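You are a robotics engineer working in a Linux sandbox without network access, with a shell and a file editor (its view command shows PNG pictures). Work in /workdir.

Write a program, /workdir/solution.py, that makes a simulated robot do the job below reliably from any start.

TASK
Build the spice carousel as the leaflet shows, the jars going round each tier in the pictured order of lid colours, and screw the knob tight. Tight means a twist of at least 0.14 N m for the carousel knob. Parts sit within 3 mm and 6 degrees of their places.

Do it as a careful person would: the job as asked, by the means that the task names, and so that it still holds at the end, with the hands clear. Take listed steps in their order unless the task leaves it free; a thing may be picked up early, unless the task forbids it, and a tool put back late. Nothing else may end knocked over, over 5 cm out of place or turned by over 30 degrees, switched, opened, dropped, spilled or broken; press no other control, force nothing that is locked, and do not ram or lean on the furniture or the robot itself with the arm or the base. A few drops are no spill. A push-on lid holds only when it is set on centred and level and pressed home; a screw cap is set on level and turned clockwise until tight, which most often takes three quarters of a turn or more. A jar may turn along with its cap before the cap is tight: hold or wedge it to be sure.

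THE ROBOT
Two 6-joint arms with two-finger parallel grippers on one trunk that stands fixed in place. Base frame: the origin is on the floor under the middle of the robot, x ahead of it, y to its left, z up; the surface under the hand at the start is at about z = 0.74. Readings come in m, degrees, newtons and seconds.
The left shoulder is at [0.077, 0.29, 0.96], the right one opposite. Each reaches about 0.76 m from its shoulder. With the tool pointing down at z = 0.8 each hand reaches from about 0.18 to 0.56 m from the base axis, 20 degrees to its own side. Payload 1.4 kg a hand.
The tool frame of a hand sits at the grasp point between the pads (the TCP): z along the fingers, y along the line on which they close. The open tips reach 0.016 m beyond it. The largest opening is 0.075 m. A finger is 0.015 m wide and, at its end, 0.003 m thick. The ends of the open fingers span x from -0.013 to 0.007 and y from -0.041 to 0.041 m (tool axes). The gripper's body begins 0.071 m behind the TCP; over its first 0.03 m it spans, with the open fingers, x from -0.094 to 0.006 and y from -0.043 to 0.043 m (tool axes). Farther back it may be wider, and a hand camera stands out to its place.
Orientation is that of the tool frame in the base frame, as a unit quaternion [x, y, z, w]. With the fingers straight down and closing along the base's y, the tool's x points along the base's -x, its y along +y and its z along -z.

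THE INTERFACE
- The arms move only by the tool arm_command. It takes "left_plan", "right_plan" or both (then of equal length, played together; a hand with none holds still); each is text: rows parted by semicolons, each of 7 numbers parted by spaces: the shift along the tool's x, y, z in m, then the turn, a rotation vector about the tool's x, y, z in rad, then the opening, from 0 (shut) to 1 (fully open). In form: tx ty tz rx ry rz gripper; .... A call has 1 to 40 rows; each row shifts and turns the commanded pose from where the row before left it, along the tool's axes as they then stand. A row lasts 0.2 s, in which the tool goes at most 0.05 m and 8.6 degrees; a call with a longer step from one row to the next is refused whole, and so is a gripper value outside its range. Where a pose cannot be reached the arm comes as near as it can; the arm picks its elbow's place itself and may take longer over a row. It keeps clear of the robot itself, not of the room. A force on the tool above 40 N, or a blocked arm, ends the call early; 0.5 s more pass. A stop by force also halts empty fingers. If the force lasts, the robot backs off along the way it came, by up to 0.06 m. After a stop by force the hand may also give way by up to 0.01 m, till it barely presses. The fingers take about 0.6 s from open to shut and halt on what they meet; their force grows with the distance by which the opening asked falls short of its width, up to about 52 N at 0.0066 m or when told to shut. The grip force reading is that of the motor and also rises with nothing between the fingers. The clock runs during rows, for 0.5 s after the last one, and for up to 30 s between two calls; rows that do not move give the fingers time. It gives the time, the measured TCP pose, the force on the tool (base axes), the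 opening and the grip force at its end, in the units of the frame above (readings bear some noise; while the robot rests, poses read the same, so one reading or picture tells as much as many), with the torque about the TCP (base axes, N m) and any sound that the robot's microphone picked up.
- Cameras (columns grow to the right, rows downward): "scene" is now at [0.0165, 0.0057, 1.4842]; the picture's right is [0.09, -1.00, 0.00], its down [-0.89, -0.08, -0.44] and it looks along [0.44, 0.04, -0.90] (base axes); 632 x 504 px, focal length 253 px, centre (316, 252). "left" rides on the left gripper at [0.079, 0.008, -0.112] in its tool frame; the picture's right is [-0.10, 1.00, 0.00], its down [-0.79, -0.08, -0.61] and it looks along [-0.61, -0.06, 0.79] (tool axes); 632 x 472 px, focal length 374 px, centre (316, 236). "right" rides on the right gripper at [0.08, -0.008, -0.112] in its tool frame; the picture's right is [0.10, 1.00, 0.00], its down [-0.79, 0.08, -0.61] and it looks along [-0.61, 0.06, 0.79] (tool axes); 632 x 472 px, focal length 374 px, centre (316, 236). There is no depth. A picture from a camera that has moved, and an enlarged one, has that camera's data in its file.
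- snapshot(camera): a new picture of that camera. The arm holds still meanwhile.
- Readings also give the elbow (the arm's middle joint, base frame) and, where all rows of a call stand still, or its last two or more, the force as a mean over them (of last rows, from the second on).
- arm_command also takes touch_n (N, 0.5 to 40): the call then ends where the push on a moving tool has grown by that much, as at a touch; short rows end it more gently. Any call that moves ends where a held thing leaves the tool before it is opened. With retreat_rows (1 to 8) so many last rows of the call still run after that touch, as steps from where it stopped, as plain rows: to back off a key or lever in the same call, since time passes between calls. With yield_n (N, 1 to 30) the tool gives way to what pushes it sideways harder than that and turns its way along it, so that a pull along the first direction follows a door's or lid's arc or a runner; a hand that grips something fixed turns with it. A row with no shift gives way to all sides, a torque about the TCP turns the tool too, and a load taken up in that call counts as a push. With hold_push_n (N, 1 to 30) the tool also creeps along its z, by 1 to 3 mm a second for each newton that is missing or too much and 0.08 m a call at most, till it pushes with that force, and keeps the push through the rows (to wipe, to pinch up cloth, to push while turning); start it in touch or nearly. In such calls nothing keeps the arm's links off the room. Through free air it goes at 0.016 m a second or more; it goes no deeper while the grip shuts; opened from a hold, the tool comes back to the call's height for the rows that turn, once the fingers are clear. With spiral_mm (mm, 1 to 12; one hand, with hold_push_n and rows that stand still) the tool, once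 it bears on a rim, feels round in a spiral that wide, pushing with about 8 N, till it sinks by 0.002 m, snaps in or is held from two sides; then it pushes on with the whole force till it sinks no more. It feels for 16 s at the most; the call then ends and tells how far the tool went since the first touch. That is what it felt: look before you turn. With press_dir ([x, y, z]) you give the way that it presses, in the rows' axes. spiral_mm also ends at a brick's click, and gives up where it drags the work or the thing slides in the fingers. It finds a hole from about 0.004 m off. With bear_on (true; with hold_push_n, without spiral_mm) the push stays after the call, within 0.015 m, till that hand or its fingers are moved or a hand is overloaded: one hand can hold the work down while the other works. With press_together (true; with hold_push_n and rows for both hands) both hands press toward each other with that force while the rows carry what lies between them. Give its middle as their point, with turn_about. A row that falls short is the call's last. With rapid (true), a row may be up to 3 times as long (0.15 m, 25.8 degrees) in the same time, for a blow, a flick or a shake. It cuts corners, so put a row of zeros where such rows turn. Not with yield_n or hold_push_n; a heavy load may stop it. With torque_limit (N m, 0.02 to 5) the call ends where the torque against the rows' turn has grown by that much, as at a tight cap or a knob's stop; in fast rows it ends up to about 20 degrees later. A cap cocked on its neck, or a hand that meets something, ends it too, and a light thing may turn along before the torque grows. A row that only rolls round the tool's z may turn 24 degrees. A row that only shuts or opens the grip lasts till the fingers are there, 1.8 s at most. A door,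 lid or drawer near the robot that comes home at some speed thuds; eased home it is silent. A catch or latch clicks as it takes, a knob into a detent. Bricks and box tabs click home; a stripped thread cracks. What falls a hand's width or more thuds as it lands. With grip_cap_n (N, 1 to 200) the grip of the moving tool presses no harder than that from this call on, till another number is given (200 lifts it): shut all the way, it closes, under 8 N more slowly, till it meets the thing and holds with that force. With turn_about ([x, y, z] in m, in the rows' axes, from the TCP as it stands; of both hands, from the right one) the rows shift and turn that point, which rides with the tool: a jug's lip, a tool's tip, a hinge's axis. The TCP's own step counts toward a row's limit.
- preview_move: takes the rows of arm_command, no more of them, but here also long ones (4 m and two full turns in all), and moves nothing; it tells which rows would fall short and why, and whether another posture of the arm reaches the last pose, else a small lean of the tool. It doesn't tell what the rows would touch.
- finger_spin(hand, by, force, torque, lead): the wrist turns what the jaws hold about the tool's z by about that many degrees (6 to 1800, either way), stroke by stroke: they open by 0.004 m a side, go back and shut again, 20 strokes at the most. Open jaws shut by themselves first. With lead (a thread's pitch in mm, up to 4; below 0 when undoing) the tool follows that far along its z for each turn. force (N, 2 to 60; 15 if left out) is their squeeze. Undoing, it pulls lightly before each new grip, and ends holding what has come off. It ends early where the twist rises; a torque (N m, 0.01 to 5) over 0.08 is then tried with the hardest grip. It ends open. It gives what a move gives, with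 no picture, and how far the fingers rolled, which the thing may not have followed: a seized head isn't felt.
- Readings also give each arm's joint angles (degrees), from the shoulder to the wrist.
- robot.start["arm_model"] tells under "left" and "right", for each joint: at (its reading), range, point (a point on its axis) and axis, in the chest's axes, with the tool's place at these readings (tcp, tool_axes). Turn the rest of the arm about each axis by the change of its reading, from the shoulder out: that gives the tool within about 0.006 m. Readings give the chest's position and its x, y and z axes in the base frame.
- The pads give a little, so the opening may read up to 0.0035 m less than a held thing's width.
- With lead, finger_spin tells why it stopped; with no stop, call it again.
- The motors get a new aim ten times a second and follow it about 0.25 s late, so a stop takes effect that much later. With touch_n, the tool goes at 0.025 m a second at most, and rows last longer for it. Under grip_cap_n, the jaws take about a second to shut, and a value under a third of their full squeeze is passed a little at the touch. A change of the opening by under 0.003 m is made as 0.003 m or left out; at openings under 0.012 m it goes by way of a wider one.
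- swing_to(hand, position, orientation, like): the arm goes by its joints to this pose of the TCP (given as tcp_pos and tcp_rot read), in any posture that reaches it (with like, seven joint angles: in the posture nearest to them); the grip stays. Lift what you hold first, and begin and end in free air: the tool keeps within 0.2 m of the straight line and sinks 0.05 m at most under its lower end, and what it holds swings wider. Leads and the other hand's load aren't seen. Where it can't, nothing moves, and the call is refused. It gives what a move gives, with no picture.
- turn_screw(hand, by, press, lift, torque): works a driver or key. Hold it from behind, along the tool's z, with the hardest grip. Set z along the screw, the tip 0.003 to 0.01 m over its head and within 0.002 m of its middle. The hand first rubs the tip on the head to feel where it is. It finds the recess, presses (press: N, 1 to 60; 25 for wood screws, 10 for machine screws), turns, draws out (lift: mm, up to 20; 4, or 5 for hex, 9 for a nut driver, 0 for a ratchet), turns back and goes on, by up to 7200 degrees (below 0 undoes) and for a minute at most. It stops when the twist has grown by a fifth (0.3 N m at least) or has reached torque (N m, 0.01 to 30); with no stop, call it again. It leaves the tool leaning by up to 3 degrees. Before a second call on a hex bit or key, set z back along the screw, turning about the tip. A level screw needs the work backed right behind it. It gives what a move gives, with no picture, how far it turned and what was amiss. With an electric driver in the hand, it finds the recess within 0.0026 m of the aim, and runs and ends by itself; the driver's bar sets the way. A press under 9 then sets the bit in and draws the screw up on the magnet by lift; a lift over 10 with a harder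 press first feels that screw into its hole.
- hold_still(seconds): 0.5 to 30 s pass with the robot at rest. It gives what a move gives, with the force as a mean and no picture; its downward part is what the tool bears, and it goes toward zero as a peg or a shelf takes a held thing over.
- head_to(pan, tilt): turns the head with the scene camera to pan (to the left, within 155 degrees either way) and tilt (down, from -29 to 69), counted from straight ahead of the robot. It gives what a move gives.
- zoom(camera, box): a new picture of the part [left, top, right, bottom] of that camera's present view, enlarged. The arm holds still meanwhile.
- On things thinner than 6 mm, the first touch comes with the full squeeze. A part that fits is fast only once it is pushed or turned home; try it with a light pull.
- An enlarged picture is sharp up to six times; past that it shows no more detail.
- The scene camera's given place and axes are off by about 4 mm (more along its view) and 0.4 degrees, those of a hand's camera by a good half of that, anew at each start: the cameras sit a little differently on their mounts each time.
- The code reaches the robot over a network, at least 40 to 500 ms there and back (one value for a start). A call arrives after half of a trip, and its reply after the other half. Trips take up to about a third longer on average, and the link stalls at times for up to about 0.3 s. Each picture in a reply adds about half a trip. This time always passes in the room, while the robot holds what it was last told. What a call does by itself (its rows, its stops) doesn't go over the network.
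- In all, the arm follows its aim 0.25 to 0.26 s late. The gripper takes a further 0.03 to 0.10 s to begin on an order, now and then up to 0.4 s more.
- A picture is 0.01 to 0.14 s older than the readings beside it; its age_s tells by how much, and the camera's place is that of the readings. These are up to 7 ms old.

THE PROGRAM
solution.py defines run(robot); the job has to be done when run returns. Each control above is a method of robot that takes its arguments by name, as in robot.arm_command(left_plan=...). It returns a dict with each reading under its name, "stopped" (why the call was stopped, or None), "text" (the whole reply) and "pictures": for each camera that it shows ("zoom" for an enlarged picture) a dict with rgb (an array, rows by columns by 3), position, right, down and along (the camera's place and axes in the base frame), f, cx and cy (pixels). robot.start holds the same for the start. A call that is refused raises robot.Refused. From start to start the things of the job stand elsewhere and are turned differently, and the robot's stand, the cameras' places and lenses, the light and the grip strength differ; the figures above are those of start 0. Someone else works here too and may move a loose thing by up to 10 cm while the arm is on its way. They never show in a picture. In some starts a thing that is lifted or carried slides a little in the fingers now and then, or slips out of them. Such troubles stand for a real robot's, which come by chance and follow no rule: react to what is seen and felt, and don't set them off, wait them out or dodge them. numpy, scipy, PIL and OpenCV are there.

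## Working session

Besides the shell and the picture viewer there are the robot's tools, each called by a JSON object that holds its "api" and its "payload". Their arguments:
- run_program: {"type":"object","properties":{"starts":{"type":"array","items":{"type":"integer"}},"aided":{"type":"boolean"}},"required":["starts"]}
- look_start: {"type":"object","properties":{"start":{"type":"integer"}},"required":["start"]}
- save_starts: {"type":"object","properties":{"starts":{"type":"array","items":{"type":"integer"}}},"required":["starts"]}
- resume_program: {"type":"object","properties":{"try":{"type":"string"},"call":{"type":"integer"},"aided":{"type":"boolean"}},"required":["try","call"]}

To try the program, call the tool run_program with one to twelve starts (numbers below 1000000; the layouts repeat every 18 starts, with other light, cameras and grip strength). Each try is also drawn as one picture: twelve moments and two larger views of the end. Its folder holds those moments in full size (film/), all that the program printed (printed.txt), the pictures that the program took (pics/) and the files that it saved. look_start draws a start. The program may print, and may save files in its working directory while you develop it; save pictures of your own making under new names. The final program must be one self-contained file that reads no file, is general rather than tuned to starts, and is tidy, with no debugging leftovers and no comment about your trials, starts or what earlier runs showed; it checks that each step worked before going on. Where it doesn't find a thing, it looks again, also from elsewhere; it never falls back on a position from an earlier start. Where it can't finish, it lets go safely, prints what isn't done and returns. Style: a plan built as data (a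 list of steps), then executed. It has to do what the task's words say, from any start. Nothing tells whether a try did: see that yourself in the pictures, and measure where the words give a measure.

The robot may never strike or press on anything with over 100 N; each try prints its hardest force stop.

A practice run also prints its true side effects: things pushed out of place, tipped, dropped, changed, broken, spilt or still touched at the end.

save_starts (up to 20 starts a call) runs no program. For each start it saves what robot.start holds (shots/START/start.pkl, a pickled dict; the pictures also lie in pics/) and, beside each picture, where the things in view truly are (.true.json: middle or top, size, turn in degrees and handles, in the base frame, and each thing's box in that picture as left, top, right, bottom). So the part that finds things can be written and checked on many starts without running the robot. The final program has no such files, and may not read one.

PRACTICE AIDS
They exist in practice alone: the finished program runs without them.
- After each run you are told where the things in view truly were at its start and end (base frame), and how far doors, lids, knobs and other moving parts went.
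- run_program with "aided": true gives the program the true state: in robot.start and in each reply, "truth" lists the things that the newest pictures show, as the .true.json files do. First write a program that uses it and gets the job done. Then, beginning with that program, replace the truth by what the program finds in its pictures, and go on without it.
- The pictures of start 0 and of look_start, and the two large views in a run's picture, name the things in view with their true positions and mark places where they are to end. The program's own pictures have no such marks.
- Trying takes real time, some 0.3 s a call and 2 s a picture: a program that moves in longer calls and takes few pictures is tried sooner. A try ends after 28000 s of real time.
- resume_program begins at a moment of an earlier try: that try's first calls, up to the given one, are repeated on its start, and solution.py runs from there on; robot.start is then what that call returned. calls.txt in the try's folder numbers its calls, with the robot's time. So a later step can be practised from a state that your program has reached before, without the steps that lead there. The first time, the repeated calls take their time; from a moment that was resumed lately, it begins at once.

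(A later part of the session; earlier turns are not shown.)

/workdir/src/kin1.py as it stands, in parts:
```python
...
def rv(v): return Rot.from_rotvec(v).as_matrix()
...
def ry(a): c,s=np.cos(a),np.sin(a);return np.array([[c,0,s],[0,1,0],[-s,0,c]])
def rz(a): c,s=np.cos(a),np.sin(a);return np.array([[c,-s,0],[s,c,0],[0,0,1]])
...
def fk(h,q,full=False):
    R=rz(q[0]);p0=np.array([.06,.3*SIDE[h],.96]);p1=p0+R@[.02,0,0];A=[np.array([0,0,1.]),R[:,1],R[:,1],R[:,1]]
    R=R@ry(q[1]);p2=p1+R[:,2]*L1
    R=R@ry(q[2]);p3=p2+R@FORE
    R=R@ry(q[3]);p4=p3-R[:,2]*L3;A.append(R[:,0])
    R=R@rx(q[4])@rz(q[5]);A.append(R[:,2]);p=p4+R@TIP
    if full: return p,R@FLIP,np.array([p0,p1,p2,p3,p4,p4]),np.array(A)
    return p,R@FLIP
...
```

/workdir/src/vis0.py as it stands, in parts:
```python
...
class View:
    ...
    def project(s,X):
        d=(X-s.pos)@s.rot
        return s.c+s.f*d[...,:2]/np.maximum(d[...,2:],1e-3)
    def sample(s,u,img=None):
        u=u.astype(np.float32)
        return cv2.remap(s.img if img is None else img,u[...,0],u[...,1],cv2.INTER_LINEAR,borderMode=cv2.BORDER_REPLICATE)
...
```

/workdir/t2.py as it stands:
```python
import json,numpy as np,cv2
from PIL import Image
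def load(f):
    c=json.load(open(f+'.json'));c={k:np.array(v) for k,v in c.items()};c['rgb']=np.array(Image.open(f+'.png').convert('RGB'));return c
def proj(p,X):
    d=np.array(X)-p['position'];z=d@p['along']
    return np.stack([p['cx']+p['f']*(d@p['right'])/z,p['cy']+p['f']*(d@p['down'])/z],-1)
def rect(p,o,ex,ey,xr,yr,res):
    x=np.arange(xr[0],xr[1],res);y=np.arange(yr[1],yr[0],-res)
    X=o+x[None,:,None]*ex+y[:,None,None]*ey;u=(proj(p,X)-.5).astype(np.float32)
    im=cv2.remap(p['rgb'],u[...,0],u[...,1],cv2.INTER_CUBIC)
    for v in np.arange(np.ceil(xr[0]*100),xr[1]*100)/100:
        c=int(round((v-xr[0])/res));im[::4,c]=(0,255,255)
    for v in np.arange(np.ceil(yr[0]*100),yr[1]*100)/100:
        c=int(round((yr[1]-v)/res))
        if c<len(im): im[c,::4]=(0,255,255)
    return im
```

View /tmp/a.png

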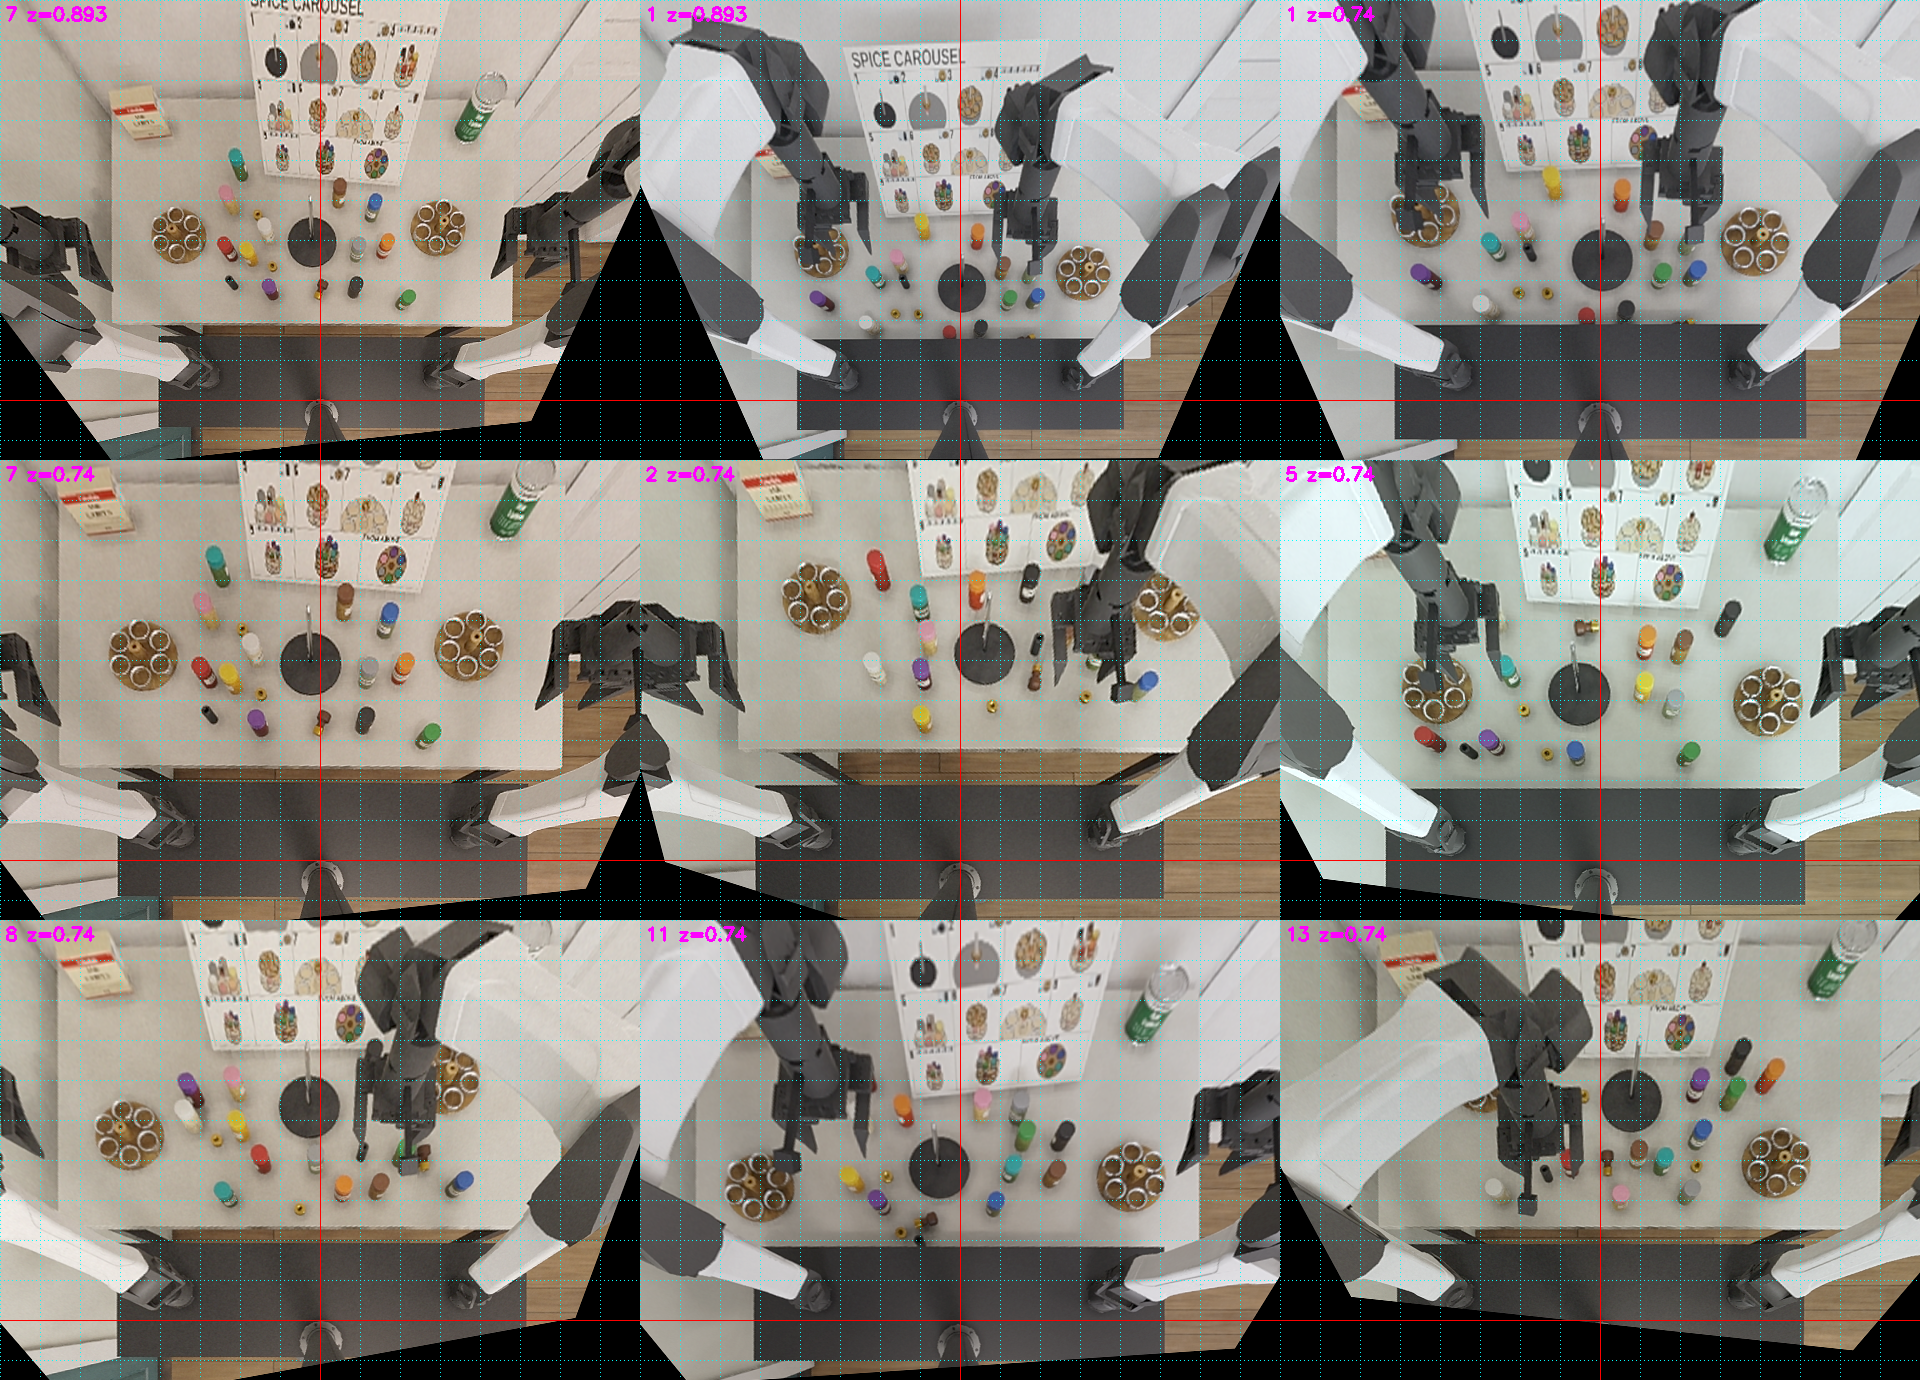

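```bash
cd /workdir; cat > t10.py <<'EOF'
exec(open('src/kin1.py').read());exec(open('src/vis0.py').read())
from PIL import Image
from t2 import load
from scipy.optimize import least_squares
log,truth=pickle.load(open('runs/007_start7/log.pkl','rb'))
def fix(v): v.pos=v.pos+np.array([-0.8,2.2,2.4])/1000;v.rot=rv(np.radians([.07,.386,.283]))@v.rot;return v
v=fix(View(load('runs/003_start7/pics/002_zoom')))
def corners(x):
    R=rz(x[2])@ry(x[3]);return np.array([x[0],x[1],x[6]])+np.array([[0,x[4]/2,x[5]],[0,-x[4]/2,x[5]],[0,-x[4]/2,0],[0,x[4]/2,0]])@R.T
s=least_squares(lambda x:np.r_[(v.project(corners(x))-[(41,42),(585,102),(483,475),(23,409)]).ravel(),(x[6]-.742)*1e4],[.68,0,0,.5,.44,.32,.74]);print(s.x,np.degrees(s.x[2:4]),s.fun)
x=s.x;R=rz(x[2])@ry(x[3]);a=np.arange(.23,-.23,-.0005);b=np.arange(.35,-.01,-.0005)
leaf=v.sample(v.project(np.array([x[0],x[1],x[6]])+a[None,:,None]*R[:,1]+b[:,None,None]*R[:,2])).astype(np.uint8)
Image.fromarray(leaf).save('/tmp/leaf.png')
def box(xs,ys,zs): return np.array([(x,y,z) for x in xs for y in ys for z in zs])/1000
def hulls(w):
    out=[]
    for s in (1,-1):
        f=np.array([(7,0,16),(7,3,16),(-8,0,16),(-8,3,16),(-13,0,9),(7,0,-72),(7,26,-72),(7,24,-54),(-94,0,-60),(-94,0,-72),(-94,24,-72)])/1000
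        out.append((f+[0,w/2,0])*[1,s,1])
    out.append(box((7,-94),(-43,43),(-63,-101)))
    out.append(box((70,100),(-20,6),(-135,-108)))
    a=np.arange(12)*np.pi/6
    out.append(np.array([(-44+32*np.cos(t),32*np.sin(t),z) for t in a for z in (-100,-200)])/1000)
    return out
ims=[]
for l in log:
    if l['h']=='grip':
        v=fix(View(l['pic']));q=l['q']+np.radians([0.236,-1.392,1.464,-2.246,-0.782,0.58]);p,R,P,A=fk('right',q,True);p=p+R@[-.002,-.001,-.003]
        im=(255*(v.rgb/255.)**.55).astype(np.uint8)
        for H in hulls(.075*l['g']): cv2.polylines(im,[cv2.convexHull(v.project(p+H@R.T).astype(np.int32))],True,(0,255,0))
        for X in P[1:5]: cv2.circle(im,tuple(v.project(X).astype(int)),int(.05*v.f/((X-v.pos)@v.rot[:,2])),(255,0,255))
        ims.append(im)
out=pickle.load(open('/tmp/pnp.pkl','rb'))
for h,i in(('right',5),('left',1)):
    o=[o for o in out if o['h']==h][i];l=[l for l in log if l['h']==h][i];v=View(l['pic']);v.pos,v.rot=o['p'],o['R'];im=(255*(v.rgb/255.)**.45).astype(np.uint8)
    for z,xx,c in((.893,.155,(0,255,0)),(.85,.165,(255,0,0))):
        X=np.c_[np.full(80,xx),np.linspace(-.41,.41,80),np.full(80,z)];X=X[(X-v.pos)@v.rot[:,2]>.02]
        for u in v.project(X): cv2.circle(im,tuple(u.astype(int)),2,c,-1)
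    ims.append(np.pad(im,((0,32),(0,0),(0,0))))
Image.fromarray(np.vstack([np.hstack([ims[k] for k in r]) for r in((2,3,4),(5,6,7))])).save('/tmp/a.png')
EOF
python3 t10.py
```

```text
[ 0.678 -0.033 -0.079  0.537  0.424  0.301  0.742] [-4.502 30.74 ] [ 0.173  0.343  0.237 -0.26  -0.248 -0.006 -0.237 -0.074  0.   ]
```

View /tmp/a.png

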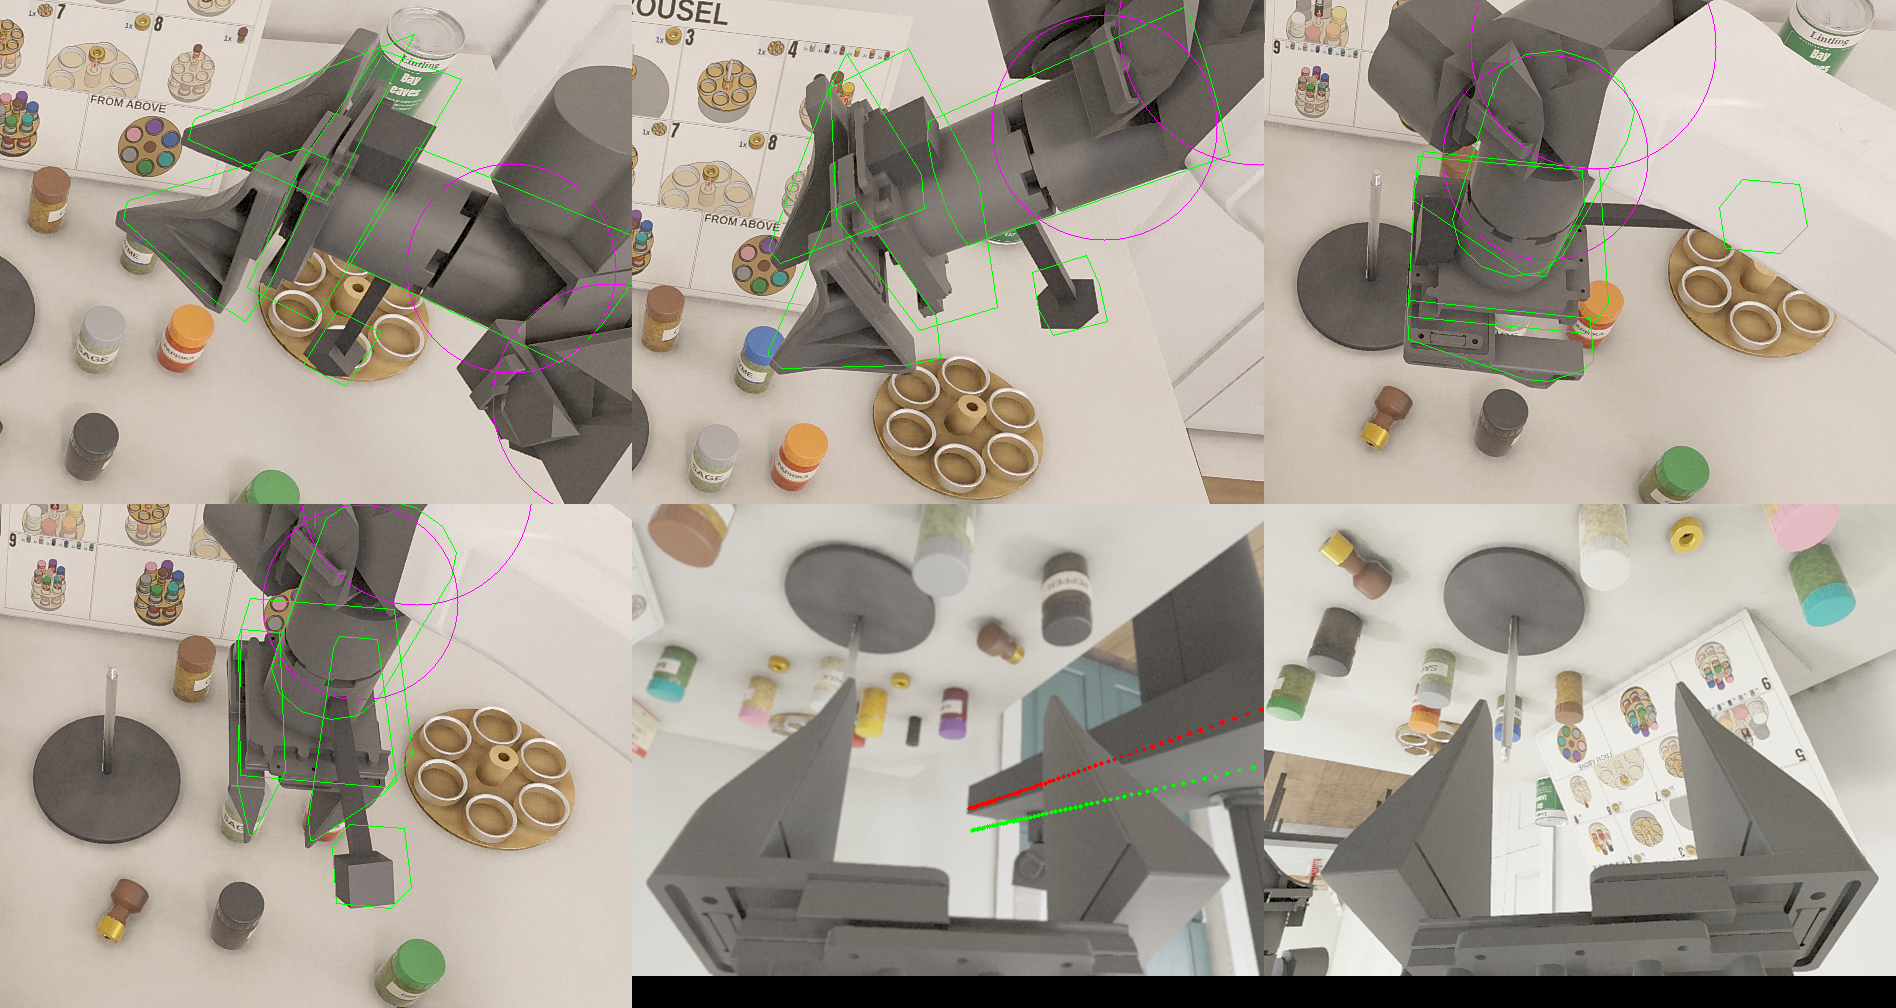

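View /tmp/leaf.png

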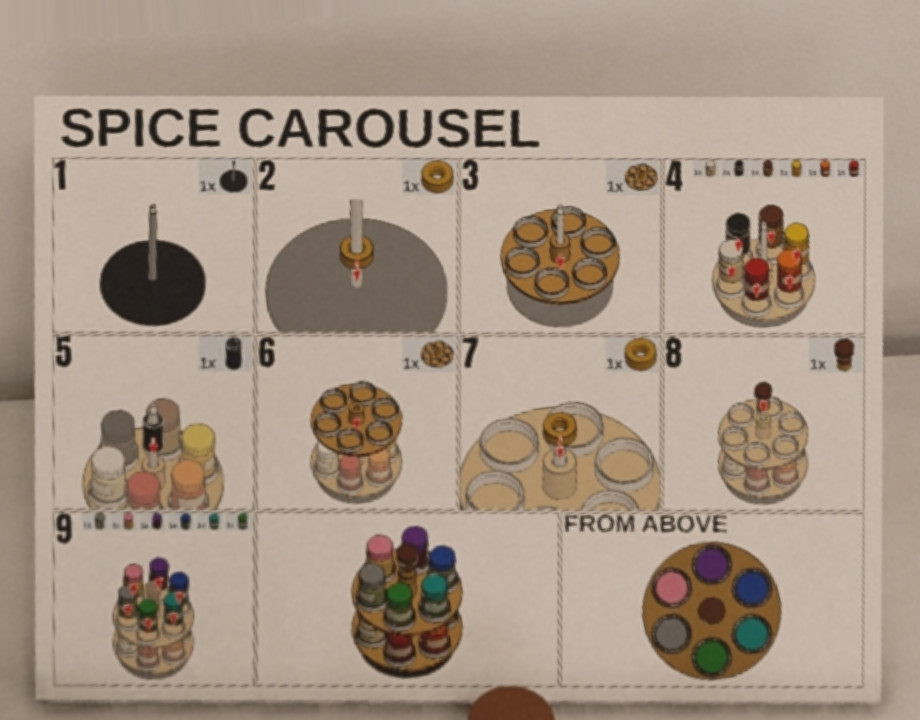

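```bash
cd /workdir && ls -la . src exp runs && cat src/kin1.py
```

```text
.:
total 84
drwxr-xr-x  8 agent agent 4096 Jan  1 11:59 .
drwxr-xr-x 22 root  root  4096 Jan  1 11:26 ..
drwxr-xr-x  2 agent agent 4096 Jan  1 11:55 exp
-rw-r--r--  1 agent agent  620 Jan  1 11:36 mont.py
drwxr-xr-x  2 agent agent 4096 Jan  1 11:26 pics
drwxr-xr-x  9 agent agent 4096 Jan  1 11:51 runs
drwxr-xr-x 20 agent agent 4096 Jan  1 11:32 shots
-rw-r--r--  1 agent agent 4313 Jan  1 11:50 solution.py
drwxr-xr-x  2 agent agent 4096 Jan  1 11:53 src
drwxr-xr-x  3 agent agent 4096 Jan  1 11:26 start0
-rw-r--r--  1 agent agent 1272 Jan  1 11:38 t1.py
-rw-r--r--  1 agent agent 2641 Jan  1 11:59 t10.py
-rw-r--r--  1 agent agent  853 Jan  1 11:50 t2.py
-rw-r--r--  1 agent agent 1469 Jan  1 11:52 t3.py
-rw-r--r--  1 agent agent 2311 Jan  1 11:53 t4.py
-rw-r--r--  1 agent agent 1371 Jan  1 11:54 t5.py
-rw-r--r--  1 agent agent 3055 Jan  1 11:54 t6.py
-rw-r--r--  1 agent agent 3373 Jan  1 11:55 t7.py
-rw-r--r--  1 agent agent 1741 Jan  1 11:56 t8.py
-rw-r--r--  1 agent agent  692 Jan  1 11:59 t9.py

exp:
total 32
drwxr-xr-x 2 agent agent 4096 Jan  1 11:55 .
drwxr-xr-x 8 agent agent 4096 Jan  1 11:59 ..
-rw-r--r-- 1 agent agent 1079 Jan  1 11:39 e1.py
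-rw-r--r-- 1 agent agent  837 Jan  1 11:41 e2.py
-rw-r--r-- 1 agent agent 1141 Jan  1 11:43 e3.py
-rw-r--r-- 1 agent agent 2049 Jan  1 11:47 e4.py
-rw-r--r-- 1 agent agent  930 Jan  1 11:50 e5.py
-rw-r--r-- 1 agent agent 3501 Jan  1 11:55 things7.pkl

runs:
total 36
drwxr-xr-x 9 agent agent 4096 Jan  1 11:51 .
drwxr-xr-x 8 agent agent 4096 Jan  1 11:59 ..
drwxr-xr-x 3 agent agent 4096 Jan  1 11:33 002_start1
drwxr-xr-x 4 agent agent 4096 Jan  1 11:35 003_start7
drwxr-xr-x 4 agent agent 4096 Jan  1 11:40 004_start7
drwxr-xr-x 4 agent agent 4096 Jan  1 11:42 005_start7
drwxr-xr-x 4 agent agent 4096 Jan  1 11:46 006_start7
drwxr-xr-x 4 agent agent 4096 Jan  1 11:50 007_start7
drwxr-xr-x 4 agent agent 4096 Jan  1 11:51 008_start7

src:
total 24
drwxr-xr-x 2 agent agent 4096 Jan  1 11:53 .
drwxr-xr-x 8 agent agent 4096 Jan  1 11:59 ..
-rw-r--r-- 1 agent agent  887 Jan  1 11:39 kin0.py
-rw-r--r-- 1 agent agent 3383 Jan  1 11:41 kin1.py
-rw-r--r-- 1 agent agent 6017 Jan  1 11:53 vis0.py
import numpy as np, pickle
from scipy.spatial.transform import Rotation as Rot
np.set_printoptions(precision=3,suppress=True,linewidth=170)
def rv(v): return Rot.from_rotvec(v).as_matrix()
def logr(R): return Rot.from_matrix(R).as_rotvec()
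def tool_rot(yaw,tilt):
    y,t=np.radians([yaw,tilt]);c,s=np.cos(y),np.sin(y)
    return np.array([[-np.cos(t)*c,-s,np.sin(t)*c],[-np.cos(t)*s,c,np.sin(t)*s],[-np.sin(t),0,-np.cos(t)]])
def pose(r,h): return np.array(r[h+'_tcp_pos']),Rot.from_quat(r[h+'_tcp_rot']).as_matrix()
def rx(a): c,s=np.cos(a),np.sin(a);return np.array([[1,0,0],[0,c,-s],[0,s,c]])
def ry(a): c,s=np.cos(a),np.sin(a);return np.array([[c,0,s],[0,1,0],[-s,0,c]])
def rz(a): c,s=np.cos(a),np.sin(a);return np.array([[c,-s,0],[s,c,0],[0,0,1]])
FLIP=np.diag([-1.,1,-1])
SIDE={'left':1,'right':-1}
L1=.264;FORE=np.array([.245,0,.06]);L3=.074;TIP=np.array([-.044,0,-.1663])
def canon(h,a):
    s=SIDE[h];return np.radians([-s*a[0],a[1],a[3]-90,a[4]-90,s*(a[5]-90),s*a[6]])
LO=np.radians([-148,-88,-88,-178,-88,-118]);HI=np.radians([148,118,85,-2,88,118])
def fk(h,q,full=False):
    R=rz(q[0]);p0=np.array([.06,.3*SIDE[h],.96]);p1=p0+R@[.02,0,0];A=[np.array([0,0,1.]),R[:,1],R[:,1],R[:,1]]
    R=R@ry(q[1]);p2=p1+R[:,2]*L1
    R=R@ry(q[2]);p3=p2+R@FORE
    R=R@ry(q[3]);p4=p3-R[:,2]*L3;A.append(R[:,0])
    R=R@rx(q[4])@rz(q[5]);A.append(R[:,2]);p=p4+R@TIP
    if full: return p,R@FLIP,np.array([p0,p1,p2,p3,p4,p4]),np.array(A)
    return p,R@FLIP
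def ik(h,p,R):
    R=R@FLIP;w=p-R@TIP-[.06,.3*SIDE[h],.96]
    q0=np.arctan2(w[1],w[0]);M=rz(-q0)@R
    q4=-np.arcsin(M[1,2]);pitch=np.arctan2(M[0,2],M[2,2]);q5=np.arctan2(M[1,0],M[1,1])
    x=np.hypot(w[0],w[1])-.02+L3*np.sin(pitch);z=w[2]+L3*np.cos(pitch)
    L2=np.linalg.norm(FORE);c=(x*x+z*z-L1*L1-L2*L2)/(2*L1*L2)
    if abs(c)>1: return None
    e=np.arccos(c);q1=np.arctan2(x,z)-np.arctan2(L2*np.sin(e),L1+L2*c);q2=e-np.arctan2(FORE[0],FORE[2])
    return np.array([q0,q1,q2,pitch-q1-q2,q4,q5])
def jac(h,q):
    p,R,P,A=fk(h,q,True);return np.vstack([np.cross(A,p-P).T,A.T])
def read_q(r,h):
    q=canon(h,r[h+'_joint angles']);p,R=pose(r,h);p0,R0=fk(h,q);J=jac(h,q)
    W=np.array([1e4]*3+[1/np.radians(.05)]*3);wq=1/np.radians(.04)
    e=np.r_[p-p0,logr(R@R0.T)]
    return q+np.linalg.lstsq(np.vstack([J*W[:,None],np.eye(6)*wq]),np.r_[e*W,np.zeros(6)],rcond=None)[0]
class Arm:
    def __init__(s,robot,h):
        s.robot=robot;s.h=h;s.r=robot.start;s.q=read_q(s.r,h);s.qc=s.q.copy();s.g=1
    def path(s,qs,g=None,**k):
        if g is not None: s.g=g
        rows=[];p0,R0=fk(s.h,s.qc)
        for q in qs:
            p,R=fk(s.h,q);rows.append(list(R0.T@(p-p0))+list(logr(R0.T@R))+[s.g]);p0,R0=p,R
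        s.r=s.robot.arm_command(**{s.h+'_plan':';'.join(' '.join('%.7f'%v for v in r) for r in rows)},**k)
        s.qc=np.array(qs[-1]);s.q=read_q(s.r,s.h)
        if s.r['stopped']: print('STOPPED',s.r['stopped'])
        return s.r
    def line(s,q,rest=2,step=.035,ang=7):
        p0,R0=fk(s.h,s.qc);p1,R1=fk(s.h,q)
        n=1
        while True:
            qs=[s.qc+(q-s.qc)*(i+1)/n for i in range(n)];P=[fk(s.h,x) for x in [s.qc]+qs]
            if all(np.linalg.norm(a[0]-b[0])<step and np.degrees(np.linalg.norm(logr(a[1].T@b[1])))<ang for a,b in zip(P,P[1:])): break
            n+=1
        return qs+[q]*rest
    def go(s,q,**k):
        qs=s.line(q)
        while qs: s.path(qs[:40],**k);qs=qs[40:]
```

```bash
cd /workdir && cat src/vis0.py && cat t4.py
```

```text
import cv2
TABLE=.74
def piece(profile,creases=(),at=(0,0),solid=None):
    p=np.array(profile,float)/1000
    return dict(p=p,creases=creases,at=np.array([at[0],at[1],0.]),solid=np.array(solid)/1000)
RING_R=.057
def shapes(d={}):
  return dict(
    jar=[piece([(0,0),(17,0),(19,2),(19,50),(17.5,54),(20,54),(20,67),(19,68),(0,68)],solid=[(18.5,1,54),(19.5,54,67.5)])],
    collar=[piece([(6,0),(13.3,0),(14,.7),(14,11.3),(13.3,12),(7,12),(5.5,10.5),(5.5,0)],solid=[(13.5,0,10)])],
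    spacer=[piece([(6,0),(11.3,0),(12,.7),(12,49.3),(11.3,50),(7,50),(5.5,48.5),(5.5,0)],solid=[(11.5,0,48)])],
    foot=[piece([(0,0),(75,0),(76,1),(76,7),(75,8),(0,8)],solid=[(75,0,7.5),(5,8,187)])],
    tier=[piece([(6,0),(84.3,0),(85,.7),(85,5.3),(84.3,6),(6,6)],solid=[(84,0,5.5)]),
          piece([(14,6),(14,39.5),(13.5,40),(5.5,40),(5.5,6)],solid=[(13.5,6,39)],creases=(3,))]+
         [piece([(24.5,18),(24.5,20),(21,18.5),(21,18)],creases=(1,2),at=RING_R*np.array([np.cos(a),np.sin(a)]),solid=[(24,6,18)]) for a in np.arange(6)*np.pi/3],
    knob=[piece([(0,0),(11.3,0),(12,.7),(12,14),(9,21),(9.5,28),(16,33),(16,47),(12,53),(0,54)],creases=(3,),solid=[(11.5,0,14),(8.5,14,33),(15.5,33,47)])])
SHAPES=shapes()
class Thing:
    def __init__(s,name,kind,pos,rot=None):
        s.name=name;s.kind=kind;s.pos=np.array(pos,float);s.rot=np.eye(3) if rot is None else rot
class View:
    def __init__(s,pic):
        s.pos=np.array(pic['position'],float);s.rot=Rot.from_matrix(np.column_stack([pic['right'],pic['down'],pic['along']])).as_matrix()
        s.f=float(pic['f']);s.c=np.array([pic['cx'],pic['cy']])-.5;s.rgb=np.array(pic['rgb'])
        s.img=cv2.GaussianBlur(s.rgb.astype(np.float32),(0,0),.7)
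        s.free=np.ones(s.rgb.shape[:2],np.uint8)
    def project(s,X):
        d=(X-s.pos)@s.rot
        return s.c+s.f*d[...,:2]/np.maximum(d[...,2:],1e-3)
    def sample(s,u,img=None):
        u=u.astype(np.float32)
        return cv2.remap(s.img if img is None else img,u[...,0],u[...,1],cv2.INTER_LINEAR,borderMode=cv2.BORDER_REPLICATE)
    def clear(s,u):
        return cv2.remap(s.free,u[None,:,0].astype(np.float32),u[None,:,1].astype(np.float32),cv2.INTER_NEAREST)[0]>0
def contour(t,eye,step):
    e=t.rot.T@(eye-t.pos);P=[];T=[];I=[]
    for ip,pc in enumerate(SHAPES[t.kind]):
        p=pc['p'];c=e-pc['at'];d=np.diff(p,axis=0);nr,nz=d[:,1],-d[:,0]
        rho,phi=np.hypot(c[0],c[1]),np.arctan2(c[1],c[0]);k=nr*p[:-1,0]-nz*(c[2]-p[:-1,1])
        for i in range(1,len(p)-1):
            r,z=p[i];a=np.linspace(0,2*np.pi,int(2*np.pi*r/step)+4,endpoint=False)
            f0,f1=[nr[j]*rho*np.cos(a-phi)>k[j] for j in (i-1,i)]
            convex=d[i-1,0]*d[i,1]-d[i-1,1]*d[i,0]>0
            a=a[(f0|f1) if i in pc['creases'] else (f0!=f1)&convex]
            P.append(np.c_[r*np.cos(a),r*np.sin(a),z+0*a]+pc['at']);T.append(np.c_[-np.sin(a),np.cos(a),0*a]);I+=[(ip,i,0)]*len(a)
        for j in np.flatnonzero((nr>0)&(np.abs(k)<nr*rho)):
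            w=np.arccos(k[j]/(nr[j]*rho));n=int(np.hypot(*d[j])*np.sin(np.arccos(abs(c[2])/np.linalg.norm(c)))/step+.5)
            rz_=p[j]+d[j]*((np.arange(n)+.5)/max(n,1))[:,None]
            for a in (phi+w,phi-w):
                P.append(np.c_[rz_[:,0]*np.cos(a),rz_[:,0]*np.sin(a),rz_[:,1]]+pc['at']);T.append(np.tile([d[j,0]*np.cos(a),d[j,0]*np.sin(a),d[j,1]],(n,1))/np.hypot(*d[j]));I+=[(ip,j,1)]*n
    return np.vstack(P),np.vstack(T),np.array(I)
def hidden(X,eye,things,owner):
    out=np.zeros(len(X),bool)
    for t in things:
        x=(X-t.pos)@t.rot;v=(eye-X)@t.rot;pad=0 if t is owner else .002
        for pc in SHAPES[t.kind]:
            xy=x[:,:2]-pc['at'][:2];best=-(xy*v[:,:2]).sum(1)/((v[:,:2]**2).sum(1)+1e-12)
            for r,z0,z1 in pc['solid']:
                a,b=(z0-x[:,2])/v[:,2],(z1+pad-x[:,2])/v[:,2]
                lo,hi=np.maximum(np.minimum(a,b),2*pad/np.linalg.norm(v,axis=1)),np.minimum(np.maximum(a,b),1)
                s=np.clip(best,lo,hi)
                out|=(hi>lo)&(((xy+s[:,None]*v[:,:2])**2).sum(1)<(r+pad)**2)
    return out
class Edges:
    def __init__(s,view,t,things,reach):
        s.view=view;s.thing=t;dist=np.linalg.norm(view.pos-t.pos)
        P,T,I=contour(t,view.pos,max(4*dist/view.f,.0015));X=t.pos+P@t.rot.T
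        u=view.project(X);ok=view.clear(u) if len(u) else []
        ok[ok]=~hidden(X[ok],view.pos,things,t)
        s.local=P[ok];s.ids=I[ok];s.u=u[ok];s.n=int(ok.sum());s.reach=reach
        if not s.n: return
        tan=view.project(X[ok]+1e-4*T[ok]@t.rot.T)-s.u;tan/=np.linalg.norm(tan,axis=1,keepdims=True)+1e-12
        s.normal=np.c_[tan[:,1],-tan[:,0]];s.offs=np.arange(-reach,reach+.1,.5)
        line=s.u[:,None]+np.arange(-reach-1,reach+1.1,.5)[None,:,None]*s.normal[:,None]
        c=sum(view.sample(line+k*tan[:,None]) for k in (-1.5,0,1.5))/3
        g=c[:,4:]-c[:,:-4];lum=g.mean(2,keepdims=True)
        e=np.sqrt(lum[...,0]**2+2*((g-lum)**2).mean(2))/(c[:,2:-2].mean(2)+40)
        s.strength=e/(e+.05)
        s.peak=np.zeros_like(e);m=(e[:,1:-1]>=e[:,:-2])&(e[:,1:-1]>e[:,2:])&(e[:,1:-1]>.015)
        s.peak[:,1:-1]=m*s.strength[:,1:-1];s.at=np.tile(s.offs,(s.n,1))
        s.at[:,1:-1]+=m*.25*(e[:,2:]-e[:,:-2])/np.maximum(2*e[:,1:-1]-e[:,2:]-e[:,:-2],1e-6)
    def points(s): return s.thing.pos+s.local@s.thing.rot.T
    def match(s,sigma):
        now=((s.view.project(s.points())-s.u)*s.normal).sum(1)
        d=s.at-now[:,None];w=s.peak**2*np.exp(-.5*(d/sigma)**2);j=w.argmax(1);i=np.arange(s.n)
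        return d[i,j],w[i,j]
    def gradient(s):
        v=s.view;d=(s.points()-v.pos)@v.rot
        return (v.f/d[:,2:]*np.c_[s.normal,-(s.normal*d[:,:2]).sum(1)/d[:,2]])@v.rot.T
    def shift(s,span):
        best=np.zeros(2)
        for half,step in ((span,max(1.,span/12)),(max(1.,span/12),.5)):
            g=np.arange(-half,half+.01,step);cand=best+np.stack(np.meshgrid(g,g),-1).reshape(-1,2)
            j=np.clip(np.rint((cand@s.normal.T+s.reach)*2).astype(int),0,len(s.offs)-1)
            best=cand[s.strength[np.arange(s.n),j].sum(1).argmax()]
        return best
exec(open('src/kin1.py').read());exec(open('src/vis0.py').read())
from PIL import Image
from scipy.optimize import least_squares
log,truth=pickle.load(open('runs/007_start7/log.pkl','rb'))
KIND={'foot':'foot','turntable':'tier','collar':'collar','tube':'spacer','jar':'jar'}
things=[Thing(t['name'],KIND[t['name'].split()[-1]],t['centre'][:2]+[TABLE],rz(np.radians(t['yaw']))) for t in truth]
things+=[Thing('ginger jar','jar',[.586,.277,TABLE]),Thing('sage jar','jar',[.44,-.107,TABLE])]
def draw(v,E,sc=2):
    im=cv2.resize(v.rgb,None,fx=sc,fy=sc,interpolation=cv2.INTER_CUBIC)
    for e in E:
        if e.n and e.view is v:
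            d,w=e.match(1.)
            for u,ww in zip(v.project(e.points()),w): cv2.circle(im,tuple(((u+.5)*sc*16-8).astype(int)),16,(0,255,0) if ww>.15 else (255,0,255),-1,cv2.LINE_AA,4)
    return im
def solve(E,blocks,sigmas,pr):
    # blocks: list of (objs, dofs)
    idx={};n=0
    for objs,dofs in blocks:
        for o in objs: idx[id(o)]=(n,dofs)
        n+=len(dofs)
    for sg in sigmas:
        H=np.eye(n)*pr;b=np.zeros(n)
        for e in E:
            if not e.n: continue
            d,w=e.match(sg);g=e.gradient();X=e.points();J=np.zeros((e.n,n))
            for o,sn in ((e.thing,1),(e.view,-1)):
                if id(o) in idx:
                    k,dofs=idx[id(o)];J[:,k:k+len(dofs)]=sn*np.c_[g,np.cross(X-o.pos,g)][:,dofs]
            H+=J.T@(J*w[:,None]);b+=J.T@(w*d)
        x=np.linalg.solve(H,b)
        for objs,dofs in blocks:
            for o in objs:
                k,_=idx[id(o)];t=np.zeros(6);t[dofs]=x[k:k+len(dofs)];o.pos=o.pos+t[:3];o.rot=rv(t[3:])@o.rot
    return H
V=[View(l['pic']) for l in log if l['h']=='scene']
p0,R0=V[0].pos.copy(),V[0].rot.copy()
for t in things:
    if t.kind=='tier': t.rot=t.rot@rz(np.radians(30))
E=[Edges(v,t,things,25) for v in V for t in things]
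solve(E,[(V,[0,1,2,3,4,5])],[10,10,6,6,4,3,2,2],1e4)
for it in range(2):
    E=[Edges(v,t,things,8) for v in V for t in things]
    solve(E,[(V,[0,1,2,3,4,5])],[4,3,2,2,1.5],1e4)
print((V[0].pos-p0)*1000,np.degrees(logr(V[0].rot@R0.T)))
solve(E,[([t],[0,1,5] if t.kind=='tier' else [0,1]) for t in things],[2,2,1.5],1e2)
if __name__=='__main__':
    Image.fromarray(np.vstack([np.hstack([draw(V[i],E,1.5) for i in r]) for r in [(5,6),(7,2)]])).save('/tmp/a.png')
```

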